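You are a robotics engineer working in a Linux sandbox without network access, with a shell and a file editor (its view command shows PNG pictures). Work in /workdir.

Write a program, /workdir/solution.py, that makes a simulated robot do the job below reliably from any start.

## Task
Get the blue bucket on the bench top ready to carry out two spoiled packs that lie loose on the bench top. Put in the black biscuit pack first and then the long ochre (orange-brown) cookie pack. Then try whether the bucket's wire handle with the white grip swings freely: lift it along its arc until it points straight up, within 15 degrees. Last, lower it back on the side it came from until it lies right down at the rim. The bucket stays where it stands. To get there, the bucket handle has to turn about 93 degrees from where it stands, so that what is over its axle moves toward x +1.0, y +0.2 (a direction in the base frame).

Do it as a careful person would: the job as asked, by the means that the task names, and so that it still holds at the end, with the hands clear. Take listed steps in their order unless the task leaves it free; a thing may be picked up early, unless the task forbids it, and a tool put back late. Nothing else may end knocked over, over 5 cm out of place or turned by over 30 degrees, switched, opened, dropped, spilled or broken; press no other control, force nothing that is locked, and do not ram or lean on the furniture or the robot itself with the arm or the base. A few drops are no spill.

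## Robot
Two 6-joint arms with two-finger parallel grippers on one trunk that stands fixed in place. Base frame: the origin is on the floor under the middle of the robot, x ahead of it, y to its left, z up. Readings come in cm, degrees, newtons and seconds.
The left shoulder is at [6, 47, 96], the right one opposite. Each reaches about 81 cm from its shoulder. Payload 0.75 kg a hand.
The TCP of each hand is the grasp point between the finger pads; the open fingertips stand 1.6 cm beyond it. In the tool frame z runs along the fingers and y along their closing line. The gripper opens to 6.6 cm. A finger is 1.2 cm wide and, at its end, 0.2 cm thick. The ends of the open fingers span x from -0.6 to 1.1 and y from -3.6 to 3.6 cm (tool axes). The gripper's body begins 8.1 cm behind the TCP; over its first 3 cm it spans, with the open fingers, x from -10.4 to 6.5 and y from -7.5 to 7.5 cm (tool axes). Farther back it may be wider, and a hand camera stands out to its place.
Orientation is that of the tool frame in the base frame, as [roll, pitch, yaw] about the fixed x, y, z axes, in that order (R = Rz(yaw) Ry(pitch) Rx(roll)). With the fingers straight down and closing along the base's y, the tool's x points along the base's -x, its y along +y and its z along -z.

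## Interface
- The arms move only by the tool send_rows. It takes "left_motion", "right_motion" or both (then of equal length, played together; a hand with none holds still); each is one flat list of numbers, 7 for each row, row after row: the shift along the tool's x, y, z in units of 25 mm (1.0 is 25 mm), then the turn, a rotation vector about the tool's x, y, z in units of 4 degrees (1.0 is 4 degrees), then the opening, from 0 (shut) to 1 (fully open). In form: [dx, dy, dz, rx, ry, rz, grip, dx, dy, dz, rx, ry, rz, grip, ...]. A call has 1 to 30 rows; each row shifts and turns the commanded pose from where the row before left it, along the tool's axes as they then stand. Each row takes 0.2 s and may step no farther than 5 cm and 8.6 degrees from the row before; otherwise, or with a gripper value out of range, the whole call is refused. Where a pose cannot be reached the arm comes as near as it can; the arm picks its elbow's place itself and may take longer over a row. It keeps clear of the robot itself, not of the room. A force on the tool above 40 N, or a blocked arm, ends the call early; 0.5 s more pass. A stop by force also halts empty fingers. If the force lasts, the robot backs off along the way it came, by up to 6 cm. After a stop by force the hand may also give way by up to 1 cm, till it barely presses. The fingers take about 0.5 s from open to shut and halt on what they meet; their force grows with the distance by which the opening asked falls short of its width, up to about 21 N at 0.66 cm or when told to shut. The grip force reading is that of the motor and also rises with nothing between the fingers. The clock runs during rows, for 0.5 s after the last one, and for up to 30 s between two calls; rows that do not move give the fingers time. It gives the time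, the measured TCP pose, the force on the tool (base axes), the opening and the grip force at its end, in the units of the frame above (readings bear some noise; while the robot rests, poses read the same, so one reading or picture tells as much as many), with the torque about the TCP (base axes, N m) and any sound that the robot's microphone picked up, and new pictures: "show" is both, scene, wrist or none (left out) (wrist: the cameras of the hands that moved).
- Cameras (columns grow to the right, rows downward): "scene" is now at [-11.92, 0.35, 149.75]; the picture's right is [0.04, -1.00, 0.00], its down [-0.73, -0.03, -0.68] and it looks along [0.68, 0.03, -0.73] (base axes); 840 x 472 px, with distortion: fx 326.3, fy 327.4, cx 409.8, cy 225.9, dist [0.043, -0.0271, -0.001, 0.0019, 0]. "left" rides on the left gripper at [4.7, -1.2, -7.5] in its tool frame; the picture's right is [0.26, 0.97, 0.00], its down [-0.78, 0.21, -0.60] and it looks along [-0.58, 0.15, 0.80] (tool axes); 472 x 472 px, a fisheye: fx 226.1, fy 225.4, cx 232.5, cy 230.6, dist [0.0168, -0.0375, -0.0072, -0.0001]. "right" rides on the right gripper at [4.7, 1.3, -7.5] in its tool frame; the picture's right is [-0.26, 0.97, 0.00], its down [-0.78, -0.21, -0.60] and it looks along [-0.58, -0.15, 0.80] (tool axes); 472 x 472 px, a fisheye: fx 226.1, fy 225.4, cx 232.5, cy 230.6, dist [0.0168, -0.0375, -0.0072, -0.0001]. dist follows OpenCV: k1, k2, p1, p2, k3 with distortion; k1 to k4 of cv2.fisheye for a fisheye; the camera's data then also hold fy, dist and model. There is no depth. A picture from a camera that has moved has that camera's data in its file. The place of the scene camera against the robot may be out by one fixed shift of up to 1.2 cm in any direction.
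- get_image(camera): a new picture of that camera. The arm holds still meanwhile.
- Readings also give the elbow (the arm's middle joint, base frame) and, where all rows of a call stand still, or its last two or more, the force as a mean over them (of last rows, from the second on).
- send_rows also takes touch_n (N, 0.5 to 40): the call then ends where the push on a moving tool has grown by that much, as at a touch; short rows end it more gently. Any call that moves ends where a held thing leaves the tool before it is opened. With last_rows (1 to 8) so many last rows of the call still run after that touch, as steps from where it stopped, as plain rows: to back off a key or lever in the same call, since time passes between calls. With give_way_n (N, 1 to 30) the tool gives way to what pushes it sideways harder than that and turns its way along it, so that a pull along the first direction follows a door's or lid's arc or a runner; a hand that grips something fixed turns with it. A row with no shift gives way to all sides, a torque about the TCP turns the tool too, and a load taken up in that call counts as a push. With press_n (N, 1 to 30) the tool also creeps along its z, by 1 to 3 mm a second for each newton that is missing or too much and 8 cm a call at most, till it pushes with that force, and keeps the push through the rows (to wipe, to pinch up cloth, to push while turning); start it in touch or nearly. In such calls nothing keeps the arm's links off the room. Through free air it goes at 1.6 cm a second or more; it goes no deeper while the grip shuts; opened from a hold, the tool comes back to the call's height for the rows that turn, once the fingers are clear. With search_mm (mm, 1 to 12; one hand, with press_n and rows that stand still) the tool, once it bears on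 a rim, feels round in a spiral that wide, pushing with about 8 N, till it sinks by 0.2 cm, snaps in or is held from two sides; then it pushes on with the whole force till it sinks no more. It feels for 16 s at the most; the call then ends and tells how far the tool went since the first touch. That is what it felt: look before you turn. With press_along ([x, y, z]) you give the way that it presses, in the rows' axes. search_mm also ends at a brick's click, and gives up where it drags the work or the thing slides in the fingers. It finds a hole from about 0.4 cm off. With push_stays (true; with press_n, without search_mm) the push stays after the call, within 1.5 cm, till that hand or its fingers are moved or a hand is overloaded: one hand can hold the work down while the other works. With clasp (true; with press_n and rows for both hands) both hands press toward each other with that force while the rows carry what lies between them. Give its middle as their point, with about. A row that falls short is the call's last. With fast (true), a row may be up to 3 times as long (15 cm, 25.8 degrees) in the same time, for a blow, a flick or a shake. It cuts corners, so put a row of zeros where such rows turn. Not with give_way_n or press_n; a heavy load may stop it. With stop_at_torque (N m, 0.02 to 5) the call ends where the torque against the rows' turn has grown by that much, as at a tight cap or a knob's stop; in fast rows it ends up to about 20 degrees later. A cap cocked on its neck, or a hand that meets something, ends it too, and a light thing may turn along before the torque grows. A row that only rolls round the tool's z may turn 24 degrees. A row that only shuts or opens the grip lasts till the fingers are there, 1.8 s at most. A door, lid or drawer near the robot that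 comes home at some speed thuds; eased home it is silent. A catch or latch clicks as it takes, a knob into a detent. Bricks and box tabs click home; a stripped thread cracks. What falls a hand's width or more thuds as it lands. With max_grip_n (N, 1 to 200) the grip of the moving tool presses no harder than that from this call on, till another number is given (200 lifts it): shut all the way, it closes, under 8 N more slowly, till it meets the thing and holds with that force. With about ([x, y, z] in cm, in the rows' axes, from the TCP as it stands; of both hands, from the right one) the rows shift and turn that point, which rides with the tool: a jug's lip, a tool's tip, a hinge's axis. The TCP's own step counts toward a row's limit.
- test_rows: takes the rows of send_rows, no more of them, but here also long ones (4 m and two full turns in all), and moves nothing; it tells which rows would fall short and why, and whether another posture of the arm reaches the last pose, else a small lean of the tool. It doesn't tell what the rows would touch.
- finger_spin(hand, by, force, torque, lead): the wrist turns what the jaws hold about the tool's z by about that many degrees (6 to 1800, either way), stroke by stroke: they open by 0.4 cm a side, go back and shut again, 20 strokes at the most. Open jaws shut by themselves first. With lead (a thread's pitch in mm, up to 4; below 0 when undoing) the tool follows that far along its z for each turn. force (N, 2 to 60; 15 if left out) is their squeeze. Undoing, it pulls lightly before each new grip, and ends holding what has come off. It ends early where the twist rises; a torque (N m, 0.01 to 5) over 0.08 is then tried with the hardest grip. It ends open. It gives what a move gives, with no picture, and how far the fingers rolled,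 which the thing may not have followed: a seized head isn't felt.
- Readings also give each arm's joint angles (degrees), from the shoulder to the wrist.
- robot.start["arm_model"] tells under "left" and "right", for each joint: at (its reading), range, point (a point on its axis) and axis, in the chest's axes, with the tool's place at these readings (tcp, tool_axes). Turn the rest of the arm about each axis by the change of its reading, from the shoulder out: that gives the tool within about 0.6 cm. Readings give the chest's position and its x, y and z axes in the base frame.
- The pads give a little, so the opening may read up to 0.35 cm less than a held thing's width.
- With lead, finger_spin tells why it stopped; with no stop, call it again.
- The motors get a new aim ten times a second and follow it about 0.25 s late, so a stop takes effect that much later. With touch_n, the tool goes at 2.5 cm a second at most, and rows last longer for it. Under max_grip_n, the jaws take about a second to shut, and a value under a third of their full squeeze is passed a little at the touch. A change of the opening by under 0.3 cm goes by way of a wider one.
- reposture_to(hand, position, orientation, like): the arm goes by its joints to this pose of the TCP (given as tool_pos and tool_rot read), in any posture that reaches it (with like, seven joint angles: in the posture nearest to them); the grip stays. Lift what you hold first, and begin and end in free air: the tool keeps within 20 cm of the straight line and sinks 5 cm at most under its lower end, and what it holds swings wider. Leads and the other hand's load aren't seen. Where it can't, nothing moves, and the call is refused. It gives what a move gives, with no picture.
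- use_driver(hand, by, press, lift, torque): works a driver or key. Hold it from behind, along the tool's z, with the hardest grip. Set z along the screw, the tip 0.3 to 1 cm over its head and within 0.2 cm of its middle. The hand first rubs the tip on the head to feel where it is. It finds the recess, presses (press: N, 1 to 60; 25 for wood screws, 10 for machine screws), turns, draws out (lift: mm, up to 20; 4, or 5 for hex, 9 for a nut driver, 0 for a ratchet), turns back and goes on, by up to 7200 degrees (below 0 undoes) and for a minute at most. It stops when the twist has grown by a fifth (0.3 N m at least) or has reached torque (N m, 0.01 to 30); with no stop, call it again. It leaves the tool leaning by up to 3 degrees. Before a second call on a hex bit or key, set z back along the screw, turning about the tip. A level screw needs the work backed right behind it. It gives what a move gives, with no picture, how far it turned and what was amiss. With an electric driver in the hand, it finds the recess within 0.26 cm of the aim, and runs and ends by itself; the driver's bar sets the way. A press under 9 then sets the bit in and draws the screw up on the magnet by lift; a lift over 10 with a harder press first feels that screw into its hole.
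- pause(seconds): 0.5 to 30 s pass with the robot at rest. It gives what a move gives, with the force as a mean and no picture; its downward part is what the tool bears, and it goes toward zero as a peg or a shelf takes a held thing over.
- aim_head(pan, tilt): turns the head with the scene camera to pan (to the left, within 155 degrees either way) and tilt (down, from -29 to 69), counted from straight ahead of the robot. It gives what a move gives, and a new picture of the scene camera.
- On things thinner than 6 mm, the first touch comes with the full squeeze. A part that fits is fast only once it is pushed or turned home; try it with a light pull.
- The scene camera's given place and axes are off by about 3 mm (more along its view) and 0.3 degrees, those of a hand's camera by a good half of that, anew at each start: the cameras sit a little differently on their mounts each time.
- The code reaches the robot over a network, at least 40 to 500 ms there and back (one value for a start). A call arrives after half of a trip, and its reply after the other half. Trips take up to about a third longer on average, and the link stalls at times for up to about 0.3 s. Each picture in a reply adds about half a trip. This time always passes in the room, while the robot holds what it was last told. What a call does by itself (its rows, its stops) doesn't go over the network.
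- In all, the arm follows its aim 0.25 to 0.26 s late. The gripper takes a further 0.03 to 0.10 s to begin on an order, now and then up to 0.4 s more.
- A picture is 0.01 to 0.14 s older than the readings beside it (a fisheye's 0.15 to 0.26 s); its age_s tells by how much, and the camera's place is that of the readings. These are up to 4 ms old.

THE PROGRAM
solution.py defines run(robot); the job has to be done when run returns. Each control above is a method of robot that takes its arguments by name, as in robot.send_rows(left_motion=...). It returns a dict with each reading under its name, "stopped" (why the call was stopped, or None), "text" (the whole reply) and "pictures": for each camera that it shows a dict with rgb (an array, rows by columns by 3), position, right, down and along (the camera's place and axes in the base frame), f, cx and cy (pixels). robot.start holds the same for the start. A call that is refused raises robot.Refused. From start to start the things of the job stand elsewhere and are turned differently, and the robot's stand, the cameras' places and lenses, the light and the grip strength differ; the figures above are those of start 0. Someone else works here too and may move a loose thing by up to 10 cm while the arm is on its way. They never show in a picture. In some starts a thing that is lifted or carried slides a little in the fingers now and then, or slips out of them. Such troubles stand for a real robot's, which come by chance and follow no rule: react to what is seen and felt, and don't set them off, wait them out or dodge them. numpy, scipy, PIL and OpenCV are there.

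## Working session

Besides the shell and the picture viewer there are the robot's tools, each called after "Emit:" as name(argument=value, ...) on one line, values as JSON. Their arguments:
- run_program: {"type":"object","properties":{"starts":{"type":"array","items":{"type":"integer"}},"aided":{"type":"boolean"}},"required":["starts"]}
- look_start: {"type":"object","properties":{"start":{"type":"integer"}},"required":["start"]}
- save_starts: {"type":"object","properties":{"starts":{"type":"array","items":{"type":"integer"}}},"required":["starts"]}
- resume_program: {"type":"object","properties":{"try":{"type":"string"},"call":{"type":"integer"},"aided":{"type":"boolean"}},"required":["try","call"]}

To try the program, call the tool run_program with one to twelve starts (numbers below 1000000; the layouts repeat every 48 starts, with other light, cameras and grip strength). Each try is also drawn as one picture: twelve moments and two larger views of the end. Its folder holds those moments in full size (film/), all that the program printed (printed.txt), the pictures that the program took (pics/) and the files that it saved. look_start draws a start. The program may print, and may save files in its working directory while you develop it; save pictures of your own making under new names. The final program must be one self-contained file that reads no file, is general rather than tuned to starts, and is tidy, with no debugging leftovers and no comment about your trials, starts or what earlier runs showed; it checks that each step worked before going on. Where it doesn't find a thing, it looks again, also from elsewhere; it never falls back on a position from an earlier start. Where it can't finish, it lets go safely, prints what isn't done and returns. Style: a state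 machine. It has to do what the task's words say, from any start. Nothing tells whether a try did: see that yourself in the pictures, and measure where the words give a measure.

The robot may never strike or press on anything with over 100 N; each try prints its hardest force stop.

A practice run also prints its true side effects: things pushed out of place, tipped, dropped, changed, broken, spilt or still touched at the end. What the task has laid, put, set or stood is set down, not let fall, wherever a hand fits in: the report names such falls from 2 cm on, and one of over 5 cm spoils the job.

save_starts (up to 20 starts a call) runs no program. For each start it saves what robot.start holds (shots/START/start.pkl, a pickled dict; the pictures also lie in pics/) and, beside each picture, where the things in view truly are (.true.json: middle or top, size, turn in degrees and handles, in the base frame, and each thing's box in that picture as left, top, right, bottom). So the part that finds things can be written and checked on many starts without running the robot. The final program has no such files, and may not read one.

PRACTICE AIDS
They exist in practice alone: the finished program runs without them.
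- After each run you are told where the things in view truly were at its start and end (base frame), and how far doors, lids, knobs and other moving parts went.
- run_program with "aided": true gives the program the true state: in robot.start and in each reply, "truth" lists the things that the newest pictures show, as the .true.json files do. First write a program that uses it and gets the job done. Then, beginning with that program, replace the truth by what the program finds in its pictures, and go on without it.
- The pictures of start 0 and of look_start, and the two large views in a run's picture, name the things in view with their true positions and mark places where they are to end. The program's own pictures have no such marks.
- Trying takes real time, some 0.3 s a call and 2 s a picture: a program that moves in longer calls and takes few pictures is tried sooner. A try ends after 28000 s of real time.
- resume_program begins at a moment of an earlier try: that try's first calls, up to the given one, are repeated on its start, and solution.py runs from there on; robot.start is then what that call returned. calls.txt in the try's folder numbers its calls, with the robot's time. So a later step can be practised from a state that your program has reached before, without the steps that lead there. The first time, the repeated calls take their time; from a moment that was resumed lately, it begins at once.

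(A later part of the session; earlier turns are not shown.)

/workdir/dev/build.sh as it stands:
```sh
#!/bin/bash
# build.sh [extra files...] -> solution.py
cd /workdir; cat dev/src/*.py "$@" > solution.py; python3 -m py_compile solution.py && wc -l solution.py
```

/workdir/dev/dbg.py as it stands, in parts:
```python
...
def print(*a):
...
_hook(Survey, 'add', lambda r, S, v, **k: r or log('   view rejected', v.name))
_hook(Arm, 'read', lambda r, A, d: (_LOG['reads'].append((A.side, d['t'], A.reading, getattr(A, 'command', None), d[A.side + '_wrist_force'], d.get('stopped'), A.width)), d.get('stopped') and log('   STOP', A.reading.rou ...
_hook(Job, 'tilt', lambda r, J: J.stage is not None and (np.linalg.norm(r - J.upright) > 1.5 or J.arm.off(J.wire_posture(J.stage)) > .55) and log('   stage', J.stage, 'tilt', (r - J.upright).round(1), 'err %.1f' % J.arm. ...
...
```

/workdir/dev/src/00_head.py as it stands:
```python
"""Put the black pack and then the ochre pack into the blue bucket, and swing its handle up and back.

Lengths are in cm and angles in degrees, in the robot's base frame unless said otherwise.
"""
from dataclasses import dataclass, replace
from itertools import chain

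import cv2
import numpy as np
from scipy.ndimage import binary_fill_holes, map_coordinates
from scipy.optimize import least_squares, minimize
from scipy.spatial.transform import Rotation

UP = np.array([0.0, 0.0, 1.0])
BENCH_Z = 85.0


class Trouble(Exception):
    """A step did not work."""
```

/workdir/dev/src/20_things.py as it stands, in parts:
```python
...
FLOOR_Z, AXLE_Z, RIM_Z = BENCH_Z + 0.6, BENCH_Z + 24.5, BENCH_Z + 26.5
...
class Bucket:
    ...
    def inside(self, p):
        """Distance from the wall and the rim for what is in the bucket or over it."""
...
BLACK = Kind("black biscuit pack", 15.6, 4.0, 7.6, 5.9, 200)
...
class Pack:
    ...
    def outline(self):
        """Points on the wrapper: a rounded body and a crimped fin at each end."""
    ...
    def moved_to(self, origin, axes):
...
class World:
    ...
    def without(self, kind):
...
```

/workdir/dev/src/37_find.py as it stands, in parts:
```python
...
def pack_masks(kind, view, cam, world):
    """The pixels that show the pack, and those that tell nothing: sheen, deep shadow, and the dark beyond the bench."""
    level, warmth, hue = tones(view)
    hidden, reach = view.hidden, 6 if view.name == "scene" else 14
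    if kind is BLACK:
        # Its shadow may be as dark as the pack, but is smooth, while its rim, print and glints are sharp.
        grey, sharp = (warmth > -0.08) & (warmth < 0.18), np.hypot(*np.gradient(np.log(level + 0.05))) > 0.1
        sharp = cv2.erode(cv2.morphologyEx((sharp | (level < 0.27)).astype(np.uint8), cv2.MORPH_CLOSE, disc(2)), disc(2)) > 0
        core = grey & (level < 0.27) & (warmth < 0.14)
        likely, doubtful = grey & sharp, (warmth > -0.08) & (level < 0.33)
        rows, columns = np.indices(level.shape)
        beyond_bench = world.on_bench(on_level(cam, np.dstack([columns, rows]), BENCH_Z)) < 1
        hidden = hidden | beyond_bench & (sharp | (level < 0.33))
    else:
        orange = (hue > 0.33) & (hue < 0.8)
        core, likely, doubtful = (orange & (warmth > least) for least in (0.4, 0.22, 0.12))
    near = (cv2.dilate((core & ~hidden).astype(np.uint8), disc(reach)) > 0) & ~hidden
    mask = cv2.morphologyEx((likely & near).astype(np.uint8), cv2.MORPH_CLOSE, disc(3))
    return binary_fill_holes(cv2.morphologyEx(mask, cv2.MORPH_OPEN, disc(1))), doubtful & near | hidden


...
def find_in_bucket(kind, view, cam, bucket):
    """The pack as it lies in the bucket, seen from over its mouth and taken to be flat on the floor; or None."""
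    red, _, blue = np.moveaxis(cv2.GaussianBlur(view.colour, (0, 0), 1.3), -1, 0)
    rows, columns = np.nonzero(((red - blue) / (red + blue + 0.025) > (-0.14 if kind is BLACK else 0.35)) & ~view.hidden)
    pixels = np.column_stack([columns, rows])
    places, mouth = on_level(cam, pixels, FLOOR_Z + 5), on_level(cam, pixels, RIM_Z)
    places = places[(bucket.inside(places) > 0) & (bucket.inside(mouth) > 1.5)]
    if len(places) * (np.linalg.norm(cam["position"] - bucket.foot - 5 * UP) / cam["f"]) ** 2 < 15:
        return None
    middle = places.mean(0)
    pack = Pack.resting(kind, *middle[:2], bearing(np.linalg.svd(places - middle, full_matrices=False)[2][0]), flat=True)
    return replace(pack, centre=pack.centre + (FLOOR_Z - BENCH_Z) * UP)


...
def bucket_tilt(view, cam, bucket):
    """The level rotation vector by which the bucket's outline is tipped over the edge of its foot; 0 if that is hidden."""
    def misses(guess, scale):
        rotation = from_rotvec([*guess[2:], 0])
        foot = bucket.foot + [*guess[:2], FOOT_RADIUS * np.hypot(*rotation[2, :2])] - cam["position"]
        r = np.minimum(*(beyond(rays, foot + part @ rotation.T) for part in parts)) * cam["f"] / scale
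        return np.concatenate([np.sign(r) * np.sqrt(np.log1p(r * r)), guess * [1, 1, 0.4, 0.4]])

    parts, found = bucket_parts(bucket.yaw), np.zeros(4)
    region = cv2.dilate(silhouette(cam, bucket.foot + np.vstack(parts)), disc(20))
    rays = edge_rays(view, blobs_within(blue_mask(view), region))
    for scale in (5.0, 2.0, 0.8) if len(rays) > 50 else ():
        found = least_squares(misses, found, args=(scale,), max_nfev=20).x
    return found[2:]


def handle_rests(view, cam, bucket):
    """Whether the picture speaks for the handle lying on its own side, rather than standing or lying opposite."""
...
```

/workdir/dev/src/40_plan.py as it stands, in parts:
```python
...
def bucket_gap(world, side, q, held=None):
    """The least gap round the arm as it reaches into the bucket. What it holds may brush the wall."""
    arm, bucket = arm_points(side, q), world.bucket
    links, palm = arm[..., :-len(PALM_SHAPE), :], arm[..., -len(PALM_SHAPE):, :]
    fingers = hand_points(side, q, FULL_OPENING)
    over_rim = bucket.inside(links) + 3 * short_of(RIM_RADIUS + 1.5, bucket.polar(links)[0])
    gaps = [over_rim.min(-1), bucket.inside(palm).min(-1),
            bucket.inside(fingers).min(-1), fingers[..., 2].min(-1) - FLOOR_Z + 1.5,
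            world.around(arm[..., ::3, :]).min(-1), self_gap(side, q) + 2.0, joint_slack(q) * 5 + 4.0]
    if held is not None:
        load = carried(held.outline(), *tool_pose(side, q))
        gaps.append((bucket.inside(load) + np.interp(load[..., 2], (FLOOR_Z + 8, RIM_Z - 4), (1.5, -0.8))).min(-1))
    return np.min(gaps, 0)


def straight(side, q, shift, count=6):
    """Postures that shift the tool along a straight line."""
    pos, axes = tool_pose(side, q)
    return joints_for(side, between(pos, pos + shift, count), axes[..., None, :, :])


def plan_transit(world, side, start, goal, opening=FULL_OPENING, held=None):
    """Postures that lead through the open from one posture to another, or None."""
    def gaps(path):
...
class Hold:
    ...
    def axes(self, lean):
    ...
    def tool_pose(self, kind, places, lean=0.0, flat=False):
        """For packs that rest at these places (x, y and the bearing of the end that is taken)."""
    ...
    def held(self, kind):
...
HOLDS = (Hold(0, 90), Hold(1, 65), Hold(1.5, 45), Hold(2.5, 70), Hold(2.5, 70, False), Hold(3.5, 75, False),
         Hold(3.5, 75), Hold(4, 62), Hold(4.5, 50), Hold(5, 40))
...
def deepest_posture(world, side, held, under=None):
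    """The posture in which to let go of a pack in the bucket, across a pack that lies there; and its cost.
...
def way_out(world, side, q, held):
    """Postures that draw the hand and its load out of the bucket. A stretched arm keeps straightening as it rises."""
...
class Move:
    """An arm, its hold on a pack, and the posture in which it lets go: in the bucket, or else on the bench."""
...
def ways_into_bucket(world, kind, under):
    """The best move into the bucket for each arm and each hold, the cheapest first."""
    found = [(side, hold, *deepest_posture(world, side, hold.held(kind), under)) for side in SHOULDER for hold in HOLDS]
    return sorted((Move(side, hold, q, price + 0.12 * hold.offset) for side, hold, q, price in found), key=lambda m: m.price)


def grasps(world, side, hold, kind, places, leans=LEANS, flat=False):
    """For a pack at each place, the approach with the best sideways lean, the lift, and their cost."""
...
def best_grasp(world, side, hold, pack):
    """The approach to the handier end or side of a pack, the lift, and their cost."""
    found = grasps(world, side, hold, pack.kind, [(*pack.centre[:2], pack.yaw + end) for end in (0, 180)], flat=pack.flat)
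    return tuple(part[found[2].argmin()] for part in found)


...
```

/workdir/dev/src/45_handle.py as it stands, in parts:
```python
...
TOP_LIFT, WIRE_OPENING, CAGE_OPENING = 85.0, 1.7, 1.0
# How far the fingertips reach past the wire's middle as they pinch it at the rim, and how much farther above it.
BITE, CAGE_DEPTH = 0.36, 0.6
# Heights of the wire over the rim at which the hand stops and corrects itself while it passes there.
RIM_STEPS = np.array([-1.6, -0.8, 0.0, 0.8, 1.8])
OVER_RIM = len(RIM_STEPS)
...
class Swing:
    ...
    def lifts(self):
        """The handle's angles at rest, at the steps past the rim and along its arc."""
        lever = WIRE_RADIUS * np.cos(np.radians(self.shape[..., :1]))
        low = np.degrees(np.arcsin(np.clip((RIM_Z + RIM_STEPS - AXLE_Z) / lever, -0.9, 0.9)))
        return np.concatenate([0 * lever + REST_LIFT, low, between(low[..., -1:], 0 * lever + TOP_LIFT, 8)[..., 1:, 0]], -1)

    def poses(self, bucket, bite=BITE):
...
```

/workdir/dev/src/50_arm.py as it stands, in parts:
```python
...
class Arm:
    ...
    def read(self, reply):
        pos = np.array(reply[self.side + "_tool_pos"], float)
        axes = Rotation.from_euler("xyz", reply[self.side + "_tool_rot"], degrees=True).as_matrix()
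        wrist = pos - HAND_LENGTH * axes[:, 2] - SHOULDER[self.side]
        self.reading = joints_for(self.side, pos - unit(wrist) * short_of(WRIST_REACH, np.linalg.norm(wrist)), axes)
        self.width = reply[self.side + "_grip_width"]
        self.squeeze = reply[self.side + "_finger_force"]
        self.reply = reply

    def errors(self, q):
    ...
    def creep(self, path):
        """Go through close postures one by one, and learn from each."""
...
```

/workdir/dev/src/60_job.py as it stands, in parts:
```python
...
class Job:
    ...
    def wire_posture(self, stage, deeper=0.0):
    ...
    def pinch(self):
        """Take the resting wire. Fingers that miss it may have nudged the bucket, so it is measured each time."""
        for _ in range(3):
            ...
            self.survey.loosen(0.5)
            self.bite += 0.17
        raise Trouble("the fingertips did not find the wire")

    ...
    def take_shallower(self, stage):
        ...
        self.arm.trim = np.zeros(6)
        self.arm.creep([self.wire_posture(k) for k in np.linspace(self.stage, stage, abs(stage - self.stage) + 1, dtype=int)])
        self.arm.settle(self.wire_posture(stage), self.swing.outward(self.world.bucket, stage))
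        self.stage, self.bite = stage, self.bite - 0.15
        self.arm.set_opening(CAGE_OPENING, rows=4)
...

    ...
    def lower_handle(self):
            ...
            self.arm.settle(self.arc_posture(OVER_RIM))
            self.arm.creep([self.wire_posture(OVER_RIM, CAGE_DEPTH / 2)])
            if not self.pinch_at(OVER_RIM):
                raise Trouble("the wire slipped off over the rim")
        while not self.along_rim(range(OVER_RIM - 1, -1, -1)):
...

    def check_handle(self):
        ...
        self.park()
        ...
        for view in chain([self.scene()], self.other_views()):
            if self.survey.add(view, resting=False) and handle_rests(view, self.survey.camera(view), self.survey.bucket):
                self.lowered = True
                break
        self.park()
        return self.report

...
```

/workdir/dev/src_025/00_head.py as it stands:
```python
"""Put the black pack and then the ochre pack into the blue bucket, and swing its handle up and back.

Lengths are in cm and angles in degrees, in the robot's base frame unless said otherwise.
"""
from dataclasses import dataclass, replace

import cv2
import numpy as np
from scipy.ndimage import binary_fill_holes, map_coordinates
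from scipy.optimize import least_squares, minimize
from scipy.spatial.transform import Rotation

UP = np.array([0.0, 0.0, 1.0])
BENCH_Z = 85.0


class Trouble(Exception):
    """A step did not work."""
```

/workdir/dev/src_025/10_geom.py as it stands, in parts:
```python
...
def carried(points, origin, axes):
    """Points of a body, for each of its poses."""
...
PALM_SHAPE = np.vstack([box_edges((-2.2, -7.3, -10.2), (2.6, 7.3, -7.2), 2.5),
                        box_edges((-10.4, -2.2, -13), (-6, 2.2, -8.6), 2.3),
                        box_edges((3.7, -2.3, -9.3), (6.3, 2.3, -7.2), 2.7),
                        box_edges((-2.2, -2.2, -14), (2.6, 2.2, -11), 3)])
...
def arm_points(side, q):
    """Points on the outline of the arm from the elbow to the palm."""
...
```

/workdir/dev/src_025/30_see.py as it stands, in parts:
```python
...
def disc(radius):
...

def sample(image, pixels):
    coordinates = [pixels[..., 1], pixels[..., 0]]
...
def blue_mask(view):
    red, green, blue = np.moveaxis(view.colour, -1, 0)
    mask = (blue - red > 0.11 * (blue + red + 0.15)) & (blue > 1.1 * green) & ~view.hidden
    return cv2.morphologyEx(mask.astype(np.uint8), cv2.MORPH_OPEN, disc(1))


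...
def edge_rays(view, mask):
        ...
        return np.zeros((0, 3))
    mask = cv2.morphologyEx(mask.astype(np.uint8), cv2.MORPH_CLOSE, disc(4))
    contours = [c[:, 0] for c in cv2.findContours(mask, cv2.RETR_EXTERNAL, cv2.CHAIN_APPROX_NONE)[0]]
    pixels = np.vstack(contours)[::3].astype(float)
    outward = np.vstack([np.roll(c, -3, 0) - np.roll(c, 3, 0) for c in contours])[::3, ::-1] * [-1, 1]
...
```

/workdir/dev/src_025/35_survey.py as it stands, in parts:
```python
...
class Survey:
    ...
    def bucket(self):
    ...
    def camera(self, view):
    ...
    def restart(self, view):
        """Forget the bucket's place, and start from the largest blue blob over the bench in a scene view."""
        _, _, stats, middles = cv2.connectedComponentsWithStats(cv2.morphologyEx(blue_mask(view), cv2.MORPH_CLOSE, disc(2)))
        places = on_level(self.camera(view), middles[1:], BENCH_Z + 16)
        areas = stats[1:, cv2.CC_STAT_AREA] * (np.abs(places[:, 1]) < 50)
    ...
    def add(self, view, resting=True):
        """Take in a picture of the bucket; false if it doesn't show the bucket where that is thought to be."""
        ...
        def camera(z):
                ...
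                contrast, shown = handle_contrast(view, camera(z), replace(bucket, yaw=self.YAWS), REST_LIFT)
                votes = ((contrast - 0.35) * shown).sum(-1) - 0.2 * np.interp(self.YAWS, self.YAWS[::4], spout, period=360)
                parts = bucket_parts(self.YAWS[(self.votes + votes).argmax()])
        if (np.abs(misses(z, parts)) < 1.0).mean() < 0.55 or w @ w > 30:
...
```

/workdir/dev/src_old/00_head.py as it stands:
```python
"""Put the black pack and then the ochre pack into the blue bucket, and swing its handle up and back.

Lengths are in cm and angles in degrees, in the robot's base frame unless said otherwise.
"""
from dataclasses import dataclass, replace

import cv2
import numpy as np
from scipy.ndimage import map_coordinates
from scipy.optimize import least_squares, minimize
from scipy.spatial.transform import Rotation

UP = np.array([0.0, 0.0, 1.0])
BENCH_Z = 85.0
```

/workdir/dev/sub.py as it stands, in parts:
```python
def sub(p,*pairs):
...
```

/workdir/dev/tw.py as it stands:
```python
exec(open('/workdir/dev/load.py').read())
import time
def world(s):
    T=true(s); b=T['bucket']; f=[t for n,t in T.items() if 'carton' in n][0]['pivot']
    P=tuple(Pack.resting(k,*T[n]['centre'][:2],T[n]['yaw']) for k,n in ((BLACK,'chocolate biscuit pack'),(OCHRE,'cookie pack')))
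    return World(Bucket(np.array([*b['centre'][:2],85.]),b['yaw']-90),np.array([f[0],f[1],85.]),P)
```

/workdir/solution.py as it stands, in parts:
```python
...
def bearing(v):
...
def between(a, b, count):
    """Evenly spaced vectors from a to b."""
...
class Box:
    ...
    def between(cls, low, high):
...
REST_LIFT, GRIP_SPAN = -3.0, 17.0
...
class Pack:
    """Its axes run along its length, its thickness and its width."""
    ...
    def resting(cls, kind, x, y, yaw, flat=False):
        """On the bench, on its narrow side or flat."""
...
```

```bash
cd /workdir; cat > dev/t60.py <<'E'
exec(open('/workdir/dev/tw.py').read())
for s in (14,25): w=world(s); print(s,w.bucket,[(p.centre,p.yaw) for p in w.packs])
E
OMP_NUM_THREADS=1 python3 dev/t60.py; head -14 runs/036_start62/log.txt | cut -c1-250; head -14 runs/036_start73/log.txt | cut -c1-250; ls runs/036_start62/pics | tr '\n' ' '
```

```text
14 Bucket(foot=array([37.8, -1.5, 85. ]), yaw=-6.0) [(array([ 40.8, -27.3,  88.8]), np.float64(-59.99999999999999)), (array([40.3 , 35.  , 88.35]), np.float64(132.0))]
25 Bucket(foot=array([48. , -5.3, 85. ]), yaw=-180.0) [(array([ 48.7, -29.8,  88.8]), np.float64(129.0)), (array([39.3 , 29.  , 88.35]), np.float64(-58.00000000000001))]
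survey_bench t0 cpu2 r [ 30.  -47.  115.8] w 6.59 
calibrate t33 cpu2 l [ 30.9  46.5 115.8] w 6.59 (array([-1.7,  0. , -0.2,  1.1, -2.2, -2.7,  0.1,  0.1]), Bucket(foot=array([37.34, -2.1 , 85.  ]), yaw=np.float64(352.0)))
calibrate t67 cpu4 r [ 31.1 -47.1 115.4] w 6.59 (array([ 0.8,  0.3,  0. , -1.6, -1.8, -2.3, -0. , -0. ]), Bucket(foot=array([38.12, -1.64, 85.  ]), yaw=np.float64(352.0)))
locate t67 cpu1 r [ 31.1 -47.1 115.4] w 6.59 (array([ 41.82, -27.54]), 124, np.False_)
choose t67 cpu16 r [ 31.1 -47.1 115.4] w 6.59 ('right', Hold(offset=0, slope=90, camera_down=True), 4.2, True)
   seen (array([ 41.49, -27.84]), 119, np.False_)
reach t97 cpu2 r [ 42.9 -27.6 102. ] w 6.59 (array([ 41.49, -27.84]), 119, np.False_)
   share 0.92
   share 0.95
   share 0.96
   shut 2.08 31.7 [ 41.48 -27.94  90.65]
grasp t124 cpu2 r [ 41.4 -28.   95.6] w 2.1 
   release at [36.89 -4.95 92.99] err [ 0.23 -0.07 -0.01] w 2.06 planned COM [36.99 -4.84 90.9 ]
      TRUE held right ('chocol', ([36.6, -5.6, 90.9], 95.3, None)) ('bucket', ([37.2, -3.1, 98.2], None, 86.0)) ('cookie', ([40.3, 35.0, 88.3], None, 132.0)) ('bucket', 93.0)
survey_bench t0 cpu2 r [ 30.  -47.  115.8] w 6.6 
calibrate t42 cpu7 l [ 30.   47.8 115.8] w 6.6 (array([-1.3,  0.3, -0.2,  4.4,  0.9, -0.5, -0.1,  0. ]), Bucket(foot=array([47.64, -5.  , 85.  ]), yaw=np.float64(181.0)))
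calibrate t73 cpu2 r [ 30.8 -47.6 115.7] w 6.6 (array([ 2.5,  0.5, -0.3, -4.9, -0.9,  4.4, -0. ,  0. ]), Bucket(foot=array([47.66, -5.02, 85.  ]), yaw=np.float64(183.0)))
locate t73 cpu1 r [ 30.8 -47.6 115.7] w 6.6 (array([ 49.48, -29.87]), 133, np.False_)
choose t73 cpu15 r [ 30.8 -47.6 115.7] w 6.6 ('right', Hold(offset=0, slope=90, camera_down=True), 5.4, True)
   seen (array([ 48.94, -29.17]), 129, np.False_)
reach t102 cpu1 r [ 46.9 -30.9 101.8] w 6.6 (array([ 48.94, -29.17]), 129, np.False_)
   share 0.81
   share 0.83
   share 0.84
   shut 2.1 30.9 [ 48.79 -29.04  90.65]
grasp t123 cpu1 r [ 48.9 -29.2  95.7] w 2.11 
   release at [44.91 -7.08 94.02] err [-0.05 -0.03 -0.15] w 2.12 planned COM [45.05 -6.91 91.93]
      TRUE held right ('chocol', ([45.1, -7.3, 92.2], 96.4, None)) ('bucket', ([47.3, -5.8, 98.2], None, -90.0)) ('cookie', ([39.3, 29.0, 88.3], None, -58.0)) ('bucket', 93.0)
000_left.json 000_left.png 000_right.json 000_right.png 000_scene.json 000_scene.png 001_scene.json 001_scene.png 005_left.json 005_left.png 009_left.json 009_left.png 013_left.json 013_left.png 017_left.json 017_left.png 023_right.json 023_right.png 027_right.json 027_right.png 033_right.json 033_right.png 037_right.json 037_right.png 040_scene.json 040_scene.png 046_right.json 046_right.png 053_right.json 053_right.png 057_right.json 057_right.png 062_right.json 062_right.png 069_scene.json 069_scene.png 073_right.json 073_right.png 080_right.json 080_right.png 081_right.json 081_right.png 084_scene.json 084_scene.png 089_left.json 089_left.png 094_left.json 094_left.png 098_left.json 098_left.png 102_left.json 102_left.png 109_scene.json 109_scene.png 112_left.json 112_left.png 120_left.json 120_left.png 121_left.json 121_left.png 124_scene.json 124_scene.png 128_scene.json 128_scene.png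 129_scene.json 129_scene.png 131_left.json 131_left.png 132_scene.json 132_scene.png 140_scene.json 140_scene.png 142_scene.json 142_scene.png 144_scene.json 144_scene.png 146_scene.json 146_scene.png 148_scene.json 148_scene.png 185_scene.json 185_scene.png 187_scene.json 187_scene.png 189_scene.json 189_scene.png 191_scene.json 191_scene.png 193_scene.json 193_scene.png 197_scene.json 197_scene.png 
```

```bash
cd /workdir; cat dev/sub.py dev/t33.py; cp -r dev/src dev/src_036; python3 - <<'E'
exec(open('/workdir/dev/sub.py').read())
sub('dev/src/40_plan.py','''    """The least gap round the arm as it reaches into the bucket. What it holds may brush the wall."""''',
'''    """The least gap round the arm as it reaches into the bucket. A sloping pack yields, so it may brush the wall."""''',
'''        load = carried(held.outline(), *tool_pose(side, q))
        gaps.append((bucket.inside(load) + np.interp(load[..., 2], (FLOOR_Z + 8, RIM_Z - 4), (1.5, -0.8))).min(-1))
''','''        pos, axes = tool_pose(side, q)
        load, slope = carried(held.outline(), pos, axes), np.abs(axes @ held.axes[:, 0])[..., 2]
        allowed = np.interp(load[..., 2], (FLOOR_Z + 8, RIM_Z - 4), (1.5, -0.8))
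        gaps.append((bucket.inside(load) + np.minimum(allowed, 0.3 + 3 * slope[..., None])).min(-1))
''')
sub('dev/src/45_handle.py','''BITE, CAGE_DEPTH = 0.36, 0.6
''','''BITE, BITE_STEP, CAGE_DEPTH = 0.36, 0.15, 0.6
''')
sub('dev/src/60_job.py','self.bite += 0.17','self.bite += BITE_STEP','self.bite - 0.15','self.bite - BITE_STEP',
'''            self.arm.creep([self.wire_posture(OVER_RIM, CAGE_DEPTH / 2)])
''','''            self.arm.creep([self.wire_posture(OVER_RIM, CAGE_DEPTH / 2)])
            self.bite += BITE_STEP
''')
E
diff -r dev/src dev/src_036
```

```text
def sub(p,*pairs):
    p='/workdir/dev/src/'+p; s=open(p).read()
    for a,b in zip(pairs[::2],pairs[1::2]):
        assert s.count(a)==1,(p,a,s.count(a)); s=s.replace(a,b)
    open(p,'w').write(s)
def cut(p,a,b,new):
    p='/workdir/dev/src/'+p; s=open(p).read(); i=s.index(a); j=s.index(b,i) if b else len(s); open(p,'w').write(s[:i]+new+s[j:])
exec(open('/workdir/dev/tw.py').read())
def hs(m): return '%s(%g,%g%s)%.1f'%(m.side[0].upper(),m.hold.offset,m.hold.slope,'' if m.hold.camera_down else ',F',m.price)
for s in map(int,sys.argv[1:]):
    W=world(s); under=None; o=[s,'D %.0f/%.0f'%tuple(np.linalg.norm((W.bucket.foot-SHOULDER[k])[:2]) for k in SHOULDER)]; t=time.time()
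    for pack in W.packs:
        W=W.without(pack.kind); ways=ways_into_bucket(W,pack.kind,under); o+=['|best',hs(ways[0])]
        for k in range(3):
            m=choose_move(W,pack,ways,k<2)
            if m is None: o+=['NONE']; p=pack; break
            p=m.hold.held(pack.kind).moved_to(*tool_pose(m.side,m.goal)); o+=[hs(m),'g%.1f lean%d'%(best_grasp(W,m.side,m.hold,pack)[2],np.degrees(np.arcsin(tool_pose(m.side,best_grasp(W,m.side,m.hold,pack)[0][-1])[1][2,1])).round())]
            if m.into_bucket: o+=['COM%.1f'%(p.centre[2]-FLOOR_Z)]+(['x%d'%abs(wrap(p.yaw-under.yaw,180))] if under else []); break
            pack=Pack.resting(pack.kind,*p.centre[:2],p.yaw); o+=['->',p.centre[:2].round(),int(p.yaw)]
        under=Pack.resting(BLACK,*p.centre[:2],p.yaw,True); under=replace(under,centre=under.centre+0.6*UP)
    print(*o,'%ds'%(time.time()-t),flush=True)Traceback (most recent call last):
  File "<stdin>", line 2, in <module>
  File "<string>", line 2, in sub
FileNotFoundError: [Errno 2] No such file or directory: '/workdir/dev/src/dev/src/40_plan.py'
```

```bash
cd /workdir; python3 - <<'E'
exec(open('/workdir/dev/sub.py').read())
sub('40_plan.py','''    """The least gap round the arm as it reaches into the bucket. What it holds may brush the wall."""''',
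'''    """The least gap round the arm as it reaches into the bucket. A sloping pack yields, so it may brush the wall."""''',
'''        load = carried(held.outline(), *tool_pose(side, q))
        gaps.append((bucket.inside(load) + np.interp(load[..., 2], (FLOOR_Z + 8, RIM_Z - 4), (1.5, -0.8))).min(-1))
''','''        pos, axes = tool_pose(side, q)
        load, slope = carried(held.outline(), pos, axes), np.abs(axes @ held.axes[:, 0])[..., 2]
        allowed = np.interp(load[..., 2], (FLOOR_Z + 8, RIM_Z - 4), (1.5, -0.8))
        gaps.append((bucket.inside(load) + np.minimum(allowed, 0.3 + 3 * slope[..., None])).min(-1))
''')
sub('45_handle.py','''BITE, CAGE_DEPTH = 0.36, 0.6
''','''BITE, BITE_STEP, CAGE_DEPTH = 0.36, 0.15, 0.6
''')
sub('60_job.py','self.bite += 0.17','self.bite += BITE_STEP','self.bite - 0.15','self.bite - BITE_STEP',
'''            self.arm.creep([self.wire_posture(OVER_RIM, CAGE_DEPTH / 2)])
''','''            self.arm.creep([self.wire_posture(OVER_RIM, CAGE_DEPTH / 2)])
            self.bite += BITE_STEP
''')
E
diff -r dev/src dev/src_036; export OMP_NUM_THREADS=1; (python3 dev/t33.py 14 25 1 2 3 5 > /tmp/a.txt &  python3 dev/t33.py 7 9 11 12 17 19 > /tmp/b.txt; wait); cat /tmp/a.txt /tmp/b.txt
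```

```text
diff -r dev/src/40_plan.py dev/src_036/40_plan.py
58c58
<     """The least gap round the arm as it reaches into the bucket. A sloping pack yields, so it may brush the wall."""
---
>     """The least gap round the arm as it reaches into the bucket. What it holds may brush the wall."""
67,70c67,68
<         pos, axes = tool_pose(side, q)
<         load, slope = carried(held.outline(), pos, axes), np.abs(axes @ held.axes[:, 0])[..., 2]
<         allowed = np.interp(load[..., 2], (FLOOR_Z + 8, RIM_Z - 4), (1.5, -0.8))
<         gaps.append((bucket.inside(load) + np.minimum(allowed, 0.3 + 3 * slope[..., None])).min(-1))
---
>         load = carried(held.outline(), *tool_pose(side, q))
>         gaps.append((bucket.inside(load) + np.interp(load[..., 2], (FLOOR_Z + 8, RIM_Z - 4), (1.5, -0.8))).min(-1))
diff -r dev/src/45_handle.py dev/src_036/45_handle.py
7c7
< BITE, BITE_STEP, CAGE_DEPTH = 0.36, 0.15, 0.6
---
> BITE, CAGE_DEPTH = 0.36, 0.6
diff -r dev/src/60_job.py dev/src_036/60_job.py
323c323
<             self.bite += BITE_STEP
---
>             self.bite += 0.17
345c345
<         self.stage, self.bite = stage, self.bite - BITE_STEP
---
>         self.stage, self.bite = stage, self.bite - 0.15
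386d385
<             self.bite += BITE_STEP
14 D 58/56 |best R(3.5,75)3.9 R(0,90)4.2 g0.3 lean10 COM5.3 |best R(4,62)3.8 L(2.5,70,F)4.2 g0.1 lean0 COM6.3 x68 30s
25 D 67/59 |best R(4,62)4.7 R(0,90)5.4 g0.9 lean-20 COM6.5 |best R(4,62)4.4 L(0,90)4.8 g0.1 lean0 -> [35. 20.] 57 R(4.5,50)4.4 g0.1 lean0 COM6.3 x60 47s
1 D 65/61 |best R(4.5,50)5.1 R(4.5,50)5.1 g0.2 lean0 COM5.8 |best R(4.5,50)4.7 L(5,40)6.0 g0.2 lean0 COM7.7 x87 31s
2 D 59/57 |best R(4,62)4.4 R(4,62)4.4 g0.2 lean0 COM5.1 |best L(4.5,50)4.1 L(4.5,50)4.1 g0.2 lean0 COM6.3 x81 31s
3 D 66/59 |best R(4,62)4.7 R(4,62)4.7 g0.2 lean0 COM5.3 |best R(4,62)4.4 L(5,40)6.1 g0.3 lean0 COM7.8 x87 31s
5 D 53/63 |best L(0,90)3.3 R(4.5,50)5.5 g0.2 lean0 COM6.0 |best L(2.5,70,F)3.6 L(2.5,70,F)3.6 g0.5 lean-10 COM6.3 x89 29s
7 D 66/62 |best R(4.5,50)5.3 R(4.5,50)5.3 g0.2 lean0 COM5.9 |best R(4.5,50)5.3 L(3.5,75,F)6.2 g0.1 lean0 COM8.2 x86 30s
9 D 70/62 |best R(4.5,50)5.2 R(4.5,50)5.2 g0.2 lean0 COM5.8 |best R(4.5,50)5.1 L(0,90)5.3 g0.1 lean0 -> [32. 12.] 67 R(4.5,50)5.1 g0.0 lean0 COM6.9 x68 50s
11 D 62/57 |best R(2.5,70)4.3 R(2.5,70)4.3 g0.1 lean0 COM5.1 |best R(4,62)4.1 L(5,40)4.5 g0.3 lean0 COM6.4 x71 30s
12 D 63/56 |best R(2.5,70)4.1 R(2.5,70)4.1 g0.0 lean0 COM4.9 |best R(4,62)4.0 L(5,40)4.9 g0.3 lean0 COM6.7 x71 30s
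17 D 60/58 |best R(4,62)4.5 R(3.5,75,F)4.7 g0.1 lean0 COM5.4 |best R(4.5,50)4.0 L(3.5,75,F)4.5 g0.2 lean0 COM6.4 x64 31s
19 D 62/65 |best L(4.5,50)5.3 R(5,40)6.0 g0.2 lean0 COM6.5 |best L(5,40)4.6 L(5,40)4.6 g0.3 lean0 COM6.4 x88 29s
```

```bash
cd /workdir; cat > dev/t61.py <<'E'
exec(open('/workdir/dev/tw.py').read())
for s,side,hold in ((14,'right',HOLDS[0]),(25,'right',HOLDS[0]),(14,'right',HOLDS[6]),(25,'right',HOLDS[7]),(5,'left',HOLDS[0])):
    W=world(s).without(BLACK); held=hold.held(BLACK); q,p=deepest_posture(W,side,held)
    pos,axes=tool_pose(side,q); pk=held.moved_to(pos,axes); B=W.bucket
    arm=arm_points(side,q)
    print(s,hold,'price %.1f'%p,'q',q.round(),'COM rel',(pk.centre-B.foot).round(1),'len',pk.axes[:,0].round(2),'load in %.1f'%B.inside(pk.outline()).min(),'palm %.1f'%B.inside(arm[-len(PALM_SHAPE):]).min(),'gap %.1f'%bucket_gap(W,side,q,held))
    way=way_out(W,side,q,held); print('   way load in',np.array([B.inside(held.moved_to(*tool_pose(side,w)).outline()).min() for w in way]).round(1))
E
OMP_NUM_THREADS=1 python3 dev/t61.py
```

```text
14 Hold(offset=0, slope=90, camera_down=True) price 4.2 q [54. 32. 67.  0. 75.  9.] COM rel [-1.  -2.7  5.9] len [-0.71 -0.7  -0.09] load in 0.4 palm 1.0 gap 1.0
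   way load in [0.4 2.5 3.  3.1 3.1 2.9 3.1 3.7 4.  4.8 5.1 5.5 6.6 7.6 8.7]
25 Hold(offset=0, slope=90, camera_down=True) price 5.4 q [45. 39. 53.  1. 80.  2.] COM rel [-2.5 -1.6  7.1] len [-0.73 -0.68 -0.12] load in 0.3 palm 1.0 gap 1.0
   way load in [0.3 2.7 3.  3.  3.1 3.2 3.7 4.  4.5 5.  5.4 6.3 7.3 8.  9.3]
14 Hold(offset=3.5, slope=75, camera_down=True) price 3.5 q [55. 33. 67. -0. 78. -6.] COM rel [-0.4 -0.6  5.2] len [-0.48 -0.85  0.21] load in 1.7 palm 1.0 gap 1.0
   way load in [1.7 1.8 1.9 2.  2.1 2.1 2.4 2.7 3.4 3.6 4.  5.2 7.1 7.6 8.4]
25 Hold(offset=4, slope=62, camera_down=True) price 4.2 q [45. 38. 55. -0. 78.  1.] COM rel [0.  0.  5.9] len [-0.68 -0.66  0.33] load in 2.5 palm 1.0 gap 1.0
   way load in [2.5 1.1 1.2 1.5 1.8 3.1 3.3 3.7 4.2 5.  7.  7.8]
5 Hold(offset=0, slope=90, camera_down=True) price 3.3 q [-51.  35.  65.   1.  80.  19.] COM rel [-1.   0.9  5. ] len [-0.33  0.94  0.01] load in 1.5 palm 1.9 gap 1.0
   way load in [1.5 2.4 3.  3.2 2.9 3.1 3.2 3.6 4.2 4.2 4.9 5.5 6.1 6.9 7.8 8.9]
```

```bash
cd /workdir; python3 - <<'E'
exec(open('/workdir/dev/sub.py').read())
sub('40_plan.py','0.3 + 3 * slope[..., None]','4.5 * slope[..., None] - 0.4')
E
export OMP_NUM_THREADS=1; python3 dev/t61.py > /tmp/b.txt & python3 dev/t33.py 14 25 5 > /tmp/a.txt; wait; cat /tmp/a.txt /tmp/b.txt; grep -n "grasp\|choose" runs/035_start62/log.txt | head -5 | cut -c1-200; sed -n 35,62p runs/035_start62/calls.txt | tr '\n' ';'
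```

```text
14 D 58/56 |best R(3.5,75)3.9 R(0,90)4.3 g0.3 lean10 COM5.4 |best R(4,62)3.8 L(2.5,70,F)4.2 g0.1 lean0 COM6.3 x62 30s
25 D 67/59 |best R(4,62)4.7 R(0,90)5.4 g0.9 lean-20 COM6.5 |best R(4,62)4.4 L(0,90)4.9 g0.1 lean0 -> [35. 20.] 57 R(4.5,50)4.6 g0.1 lean0 COM6.5 x76 49s
5 D 53/63 |best L(0,90)3.3 R(4.5,50)5.5 g0.2 lean0 COM6.0 |best L(2.5,70,F)3.6 L(2.5,70,F)3.6 g0.5 lean-10 COM6.3 x89 31s
14 Hold(offset=0, slope=90, camera_down=True) price 4.3 q [54. 32. 67.  0. 74. 16.] COM rel [-0.8 -2.4  6. ] len [-0.78 -0.62 -0.1 ] load in 0.9 palm 1.0 gap 1.0
   way load in [0.9 2.5 3.  2.8 2.8 2.9 2.9 3.5 3.8 4.2 5.8 6.5 7.5 8.6 9.6]
25 Hold(offset=0, slope=90, camera_down=True) price 5.4 q [45. 38. 57. -0. 76. -0.] COM rel [-1.7 -1.7  7.1] len [-0.7  -0.69 -0.17] load in 0.6 palm 1.0 gap 1.0
   way load in [0.6 2.8 2.9 2.7 2.9 3.  3.3 3.7 4.3 5.6 5.8 6.4 7.4 8.6 9.7]
14 Hold(offset=3.5, slope=75, camera_down=True) price 3.5 q [55. 33. 67.  0. 78. -3.] COM rel [-0.4 -0.6  5.2] len [-0.52 -0.83  0.21] load in 1.7 palm 1.0 gap 1.0
   way load in [1.7 2.1 2.2 2.3 2.4 2.5 2.6 3.  3.3 3.8 4.2 5.2 7.2 7.8 8.4]
25 Hold(offset=4, slope=62, camera_down=True) price 4.2 q [45. 38. 55. -0. 78. -2.] COM rel [ 0.1 -0.   5.9] len [-0.65 -0.68  0.33] load in 2.5 palm 1.0 gap 1.0
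   way load in [2.5 1.3 1.4 1.5 1.8 2.1 3.1 3.4 3.6 4.  4.7 6.4 7.7]
5 Hold(offset=0, slope=90, camera_down=True) price 3.3 q [-51.  35.  65.   1.  80. -88.] COM rel [-1.3  0.8  5. ] len [-0.81 -0.59 -0.01] load in 2.1 palm 1.3 gap 1.0
   way load in [2.1 2.6 3.  3.4 3.3 3.6 3.8 3.8 4.1 4.4 4.5 4.6 4.4 5.6 7. ]
5:choose t68 cpu15 r [ 31.1 -47.  115.4] w 6.59 ('right', Hold(offset=0, slope=90, camera_down=True), 4.2, True)
10:grasp t113 cpu1 r [ 40.4 -27.   95.3] w 6.59 
11:>> Trouble in grasp: the black biscuit pack is not between the fingers
14:choose t123 cpu44 r [ 30.3 -47.  115.6] w 6.59 ('right', Hold(offset=0, slope=90, camera_down=True), 4.2, True)
18:choose t165 cpu60 r [ 43.4 -26.2 101.8] w 6.59 
35 102.1 s send_rows;36 106.7 s send_rows;37 107.7 s send_rows;38 108.9 s pause;39 109.0 s get_image;40 110.5 s send_rows;41 111.8 s send_rows;42 112.9 s pause;43 113.1 s get_image;44 114.5 s pause;45 116.3 s send_rows;46 118.6 s send_rows;47 123.2 s send_rows;48 124.4 s aim_head;49 155.5 s send_rows;50 162.2 s send_rows;51 163.4 s pause;52 163.5 s get_image;53 165.1 s send_rows;54 196.3 s pause;55 198.1 s send_rows;56 204.7 s send_rows;57 205.9 s aim_head;58 237.0 s send_rows;59 242.0 s send_rows;60 243.2 s pause;61 243.3 s get_image;62 245.3 s send_rows;
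```

```bash
cd /workdir
dev/build.sh dev/dbg.py
```

```text
1931 solution.py
```

Emit:
resume_program(try="035_start62", call=48, aided=true)

```text
start 62: the program ran to its end; ended at 581 s after 203 calls; force stops 0; side effects: none; picture: runs/037_start62/film.png
truly, at the start (base frame, cm): chocolate biscuit pack middle [40.8, -27.3, 88.7], turned -60.0 degrees; bucket middle [37.8, -1.5, 98.2], turned 84.0 degrees; cookie pack middle [40.3, 35.0, 88.3], turned 132.0 degrees; stock carton left flap middle [53.8, -37.0, 108.6], turned to 52.3 degrees (shut -90.0, open 60.0); clear key middle [64.0, 49.5, 93.3], slid to -0.0 (shut 0.0, open 0.3); print key middle [64.0, 54.5, 93.3], slid to -0.0 (shut 0.0, open 0.3); checked cloth middle [58.5, 29.4, 86.9], its own corners [[55.6, 28.6, 85.1], [61.9, 22.8, 85.3], [52.6, 27.1, 85.2], [56.0, 42.9, 85.5]], 17% lying open
truly, at the end (base frame, cm): bucket middle [37.8, -1.2, 98.2], turned 83.0 degrees; cookie pack middle [40.1, 0.4, 95.5]; bucket handle middle [51.0, -2.8, 108.8], turned to 93.0 degrees (shut 93.0, open -93.0); stock carton left flap middle [53.8, -37.0, 108.6], turned to 52.3 degrees (shut -90.0, open 60.0); clear key middle [64.0, 49.5, 93.3], slid to -0.0 (shut 0.0, open 0.3); print key middle [64.0, 54.5, 93.3], slid to -0.0 (shut 0.0, open 0.3); checked cloth middle [58.5, 29.4, 86.9], its own corners [[55.6, 28.6, 85.1], [61.9, 22.8, 85.3], [52.6, 27.1, 85.2], [56.0, 42.9, 85.5]], 17% lying open
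truly, parts that move: stock carton left flap turns from -90 (shut) to 60 (open) degrees: 52.3 at the start, 52.3 to 52.3 on the way, 52.3 at the end; clear key slides from 0 (shut) to 3 (open) mm: -0 at the start, -0 to -0 on the way, -0 at the end; print key slides from 0 (shut) to 3 (open) mm: -0 at the start, -0 to -0 on the way, -0 at the end; stock carton back flap turns from -90 (shut) to 60 (open) degrees: 38.2 at the start, 38.2 to 38.2 on the way, 38.2 at the end; bucket handle turns from 93 (shut) to -93 (open) degrees: 93 at the start, 5 to 93 on the way, 93 at the end; stock carton front flap turns from -90 (shut) to 60 (open) degrees: 55.4 at the start, 55.4 to 55.4 on the way, 55.4 at the end; station power switch turns from -12 (shut) to 12 (open) degrees: 12 at the start, 12 to 12 on the way, 12 at the end; label roll lid turns from 0 (shut) to 93 (open) degrees: -0 at the start, -0 to -0 on the way, -0 at the end
The black biscuit pack is in the bucket.
The ochre cookie pack is in the bucket.
The handle swings up freely.
The handle lies at the rim again. All is done.
```

```bash
cd /workdir; python3 dev/lg2.py 037; awk 'length>120{print FILENAME": "FNR": "length}' dev/src/*.py; python3 -m pyflakes dev/src/00_head.py 2>&1 | head -2
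```

```text
start62 | r(1,85)8.0F | err0.2,z-0.0 | h:89.1/88.3/88.3 B37.8,-1.5 | r(3.5,75)4.0T | err0.3,z0.1 | h:90.7/88.3 B37.8,-1.5 | i:89.1/88.3 B37.8,-1.5 | l(4.5,50)4.0T | err0.9,z1.2 | h:89.1/94.4 B37.8,-1.5 | i:89.1/95.2 B37.9,-1.5 | SW l -1 [43., 38., -4., -3.] | P 0 T 0.36 out -0.02 | P 5 T 0.51 out 0.07 | stage 4 tilt [0. -0.2] err 0.6 w 0.34 0.51
dev/src/35_survey.py: 46: 124
dev/src/35_survey.py: 96: 123
dev/src/37_find.py: 47: 125
dev/src/37_find.py: 115: 121
dev/src/37_find.py: 122: 121
dev/src/37_find.py: 134: 123
dev/src/40_plan.py: 225: 125
dev/src/40_plan.py: 242: 122
dev/src/45_handle.py: 32: 124
dev/src/60_job.py: 343: 126
dev/src/60_job.py: 401: 121
python3.13: No module named pyflakes
```

View /workdir/runs/037_start62/film.png

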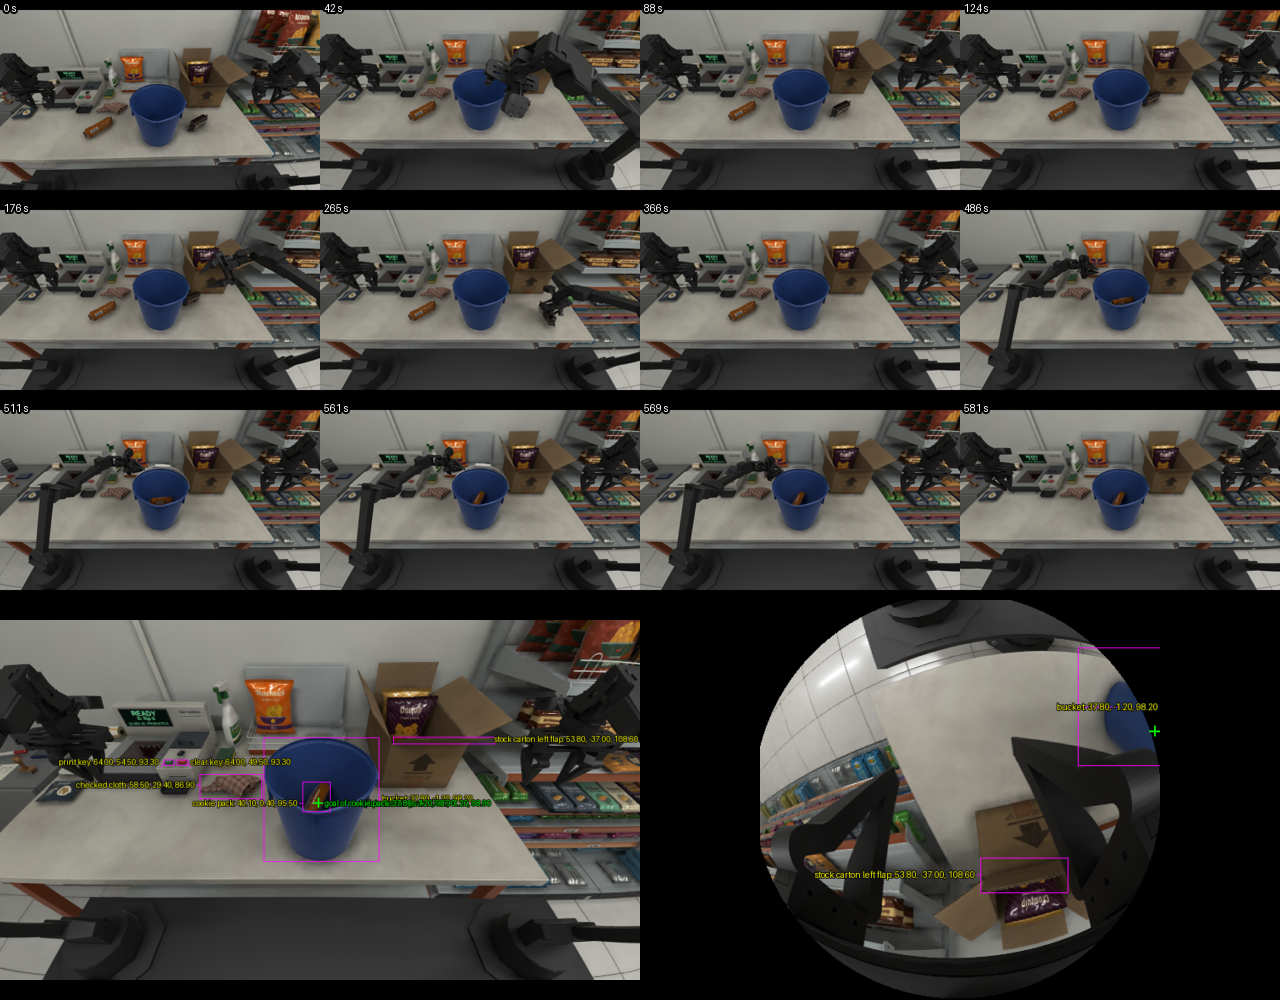

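```bash
cd /workdir; python3 - <<'E'
exec(open('/workdir/dev/sub.py').read())
sub('35_survey.py','''        _, _, stats, middles = cv2.connectedComponentsWithStats(cv2.morphologyEx(blue_mask(view), cv2.MORPH_CLOSE, disc(2)))
''','''        _, _, stats, middles = cv2.connectedComponentsWithStats(closed(blue_mask(view), 2))
''','''                votes = ((contrast - 0.35) * shown).sum(-1) - 0.2 * np.interp(self.YAWS, self.YAWS[::4], spout, period=360)
''','''                against = np.interp(self.YAWS, self.YAWS[::4], spout, period=360)
                votes = ((contrast - 0.35) * shown).sum(-1) - 0.2 * against
''')
sub('30_see.py','''def sample(image, pixels):''','''def closed(mask, radius):
    """The mask with its gaps filled."""
    return cv2.morphologyEx(mask.astype(np.uint8), cv2.MORPH_CLOSE, disc(radius))


def opened(mask):
    """The mask without its specks."""
    return cv2.morphologyEx(mask.astype(np.uint8), cv2.MORPH_OPEN, disc(1))


def sample(image, pixels):''','''    mask = (blue - red > 0.11 * (blue + red + 0.15)) & (blue > 1.1 * green) & ~view.hidden
    return cv2.morphologyEx(mask.astype(np.uint8), cv2.MORPH_OPEN, disc(1))
''','''    return opened((blue - red > 0.11 * (blue + red + 0.15)) & (blue > 1.1 * green) & ~view.hidden)
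''','''    mask = cv2.morphologyEx(mask.astype(np.uint8), cv2.MORPH_CLOSE, disc(4))
    contours = [c[:, 0] for c in cv2.findContours(mask, cv2.RETR_EXTERNAL, cv2.CHAIN_APPROX_NONE)[0]]
''','''    contours = [c[:, 0] for c in cv2.findContours(closed(mask, 4), cv2.RETR_EXTERNAL, cv2.CHAIN_APPROX_NONE)[0]]
''')
sub('37_find.py','''        sharp = cv2.erode(cv2.morphologyEx((sharp | (level < 0.27)).astype(np.uint8), cv2.MORPH_CLOSE, disc(2)), disc(2)) > 0
''','''        sharp = cv2.erode(closed(sharp | (level < 0.27), 2), disc(2)) > 0
''','''    mask = cv2.morphologyEx((likely & near).astype(np.uint8), cv2.MORPH_CLOSE, disc(3))
    return binary_fill_holes(cv2.morphologyEx(mask, cv2.MORPH_OPEN, disc(1))), doubtful & near | hidden
''','''    return binary_fill_holes(opened(closed(likely & near, 3))), doubtful & near | hidden
''','''    rows, columns = np.nonzero(((red - blue) / (red + blue + 0.025) > (-0.14 if kind is BLACK else 0.35)) & ~view.hidden)
''','''    warmth = (red - blue) / (red + blue + 0.025)
    rows, columns = np.nonzero((warmth > (-0.14 if kind is BLACK else 0.35)) & ~view.hidden)
''','''    pack = Pack.resting(kind, *middle[:2], bearing(np.linalg.svd(places - middle, full_matrices=False)[2][0]), flat=True)
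''','''    length = np.linalg.svd(places - middle, full_matrices=False)[2][0]
    pack = Pack.resting(kind, *middle[:2], bearing(length), flat=True)
''','''    """The level rotation vector by which the bucket's outline is tipped over the edge of its foot; 0 if that is hidden."""''',
'''    """The level rotation vector by which the bucket is tipped over the edge of its foot; 0 if it is hidden."""''')
sub('40_plan.py','''    return sorted((Move(side, hold, q, price + 0.12 * hold.offset) for side, hold, q, price in found), key=lambda m: m.price)
''','''    moves = [Move(side, hold, q, price + 0.12 * hold.offset) for side, hold, q, price in found]
    return sorted(moves, key=lambda move: move.price)
''','''    found = grasps(world, side, hold, pack.kind, [(*pack.centre[:2], pack.yaw + end) for end in (0, 180)], flat=pack.flat)
''','''    both_ends = [(*pack.centre[:2], pack.yaw + end) for end in (0, 180)]
    found = grasps(world, side, hold, pack.kind, both_ends, flat=pack.flat)
''')
sub('45_handle.py','''        return np.concatenate([0 * lever + REST_LIFT, low, between(low[..., -1:], 0 * lever + TOP_LIFT, 8)[..., 1:, 0]], -1)
''','''        arc = between(low[..., -1:], np.full_like(lever, TOP_LIFT), 8)[..., 1:, 0]
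        return np.concatenate([np.full_like(lever, REST_LIFT), low, arc], -1)
''')
sub('60_job.py','''        self.arm.creep([self.wire_posture(k) for k in np.linspace(self.stage, stage, abs(stage - self.stage) + 1, dtype=int)])
''','''        stages = np.linspace(self.stage, stage, abs(stage - self.stage) + 1, dtype=int)
        self.arm.creep([self.wire_posture(k) for k in stages])
''','''            if self.survey.add(view, resting=False) and handle_rests(view, self.survey.camera(view), self.survey.bucket):
                self.lowered = True
                break
''','''            if self.survey.add(view, resting=False):
                self.lowered = handle_rests(view, self.survey.camera(view), self.survey.bucket)
            if self.lowered:
                break
''')
sub('50_arm.py','''        self.squeeze = reply[self.side + "_finger_force"]
        self.reply = reply
''','')
E
sed -i "s/^_hook(Arm, 'read', lambda r, A, d: (/_hook(Arm, 'read', lambda r, A, d: (setattr(A, 'reply', d), setattr(A, 'squeeze', d[A.side + '_finger_force']), /" dev/dbg.py
dev/build.sh; awk 'length>120{print FILENAME": "FNR": "length}' solution.py
python3 - <<'E'
import ast,re,collections
src=open('/workdir/solution.py').read(); t=ast.parse(src)
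names=collections.Counter(re.findall(r'\b\w+\b',src))
for n in ast.walk(t):
    if isinstance(n,(ast.FunctionDef,ast.ClassDef)) and names[n.name]<2: print('unused def',n.name)
    if isinstance(n,ast.Name) and isinstance(n.ctx,ast.Store) and names[n.id]<2: print('unused',n.id,n.lineno)
    if isinstance(n,ast.Attribute) and isinstance(n.ctx,ast.Store) and names[n.attr]<2: print('unused attr',n.attr)
    if isinstance(n,ast.alias) and names[(n.asname or n.name)]<2: print('unused import',n.name)
for f in ast.walk(t):
    if isinstance(f,ast.FunctionDef):
        loads={n.id for n in ast.walk(f) if isinstance(n,ast.Name) and isinstance(n.ctx,ast.Load)}
        for a in f.args.args:
            if a.arg not in loads and a.arg not in('self',): print('unused arg',f.name,a.arg)
        for n in ast.walk(f):
            if isinstance(n,ast.Name) and isinstance(n.ctx,ast.Store) and n.id not in loads and n.id!='_': print('unused local',f.name,n.id)
E
grep -n "ForceStop\|plan_transit\|apply(\|inverse(" solution.py | wc -l
```

```text
1891 solution.py
unused import minimize
unused arg on_pack flat
18
```

```bash
cd /workdir; sed -i 's/from scipy.optimize import least_squares, minimize/from scipy.optimize import least_squares/' dev/src/00_head.py; dev/build.sh dev/dbg.py
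```

```text
1944 solution.py
```

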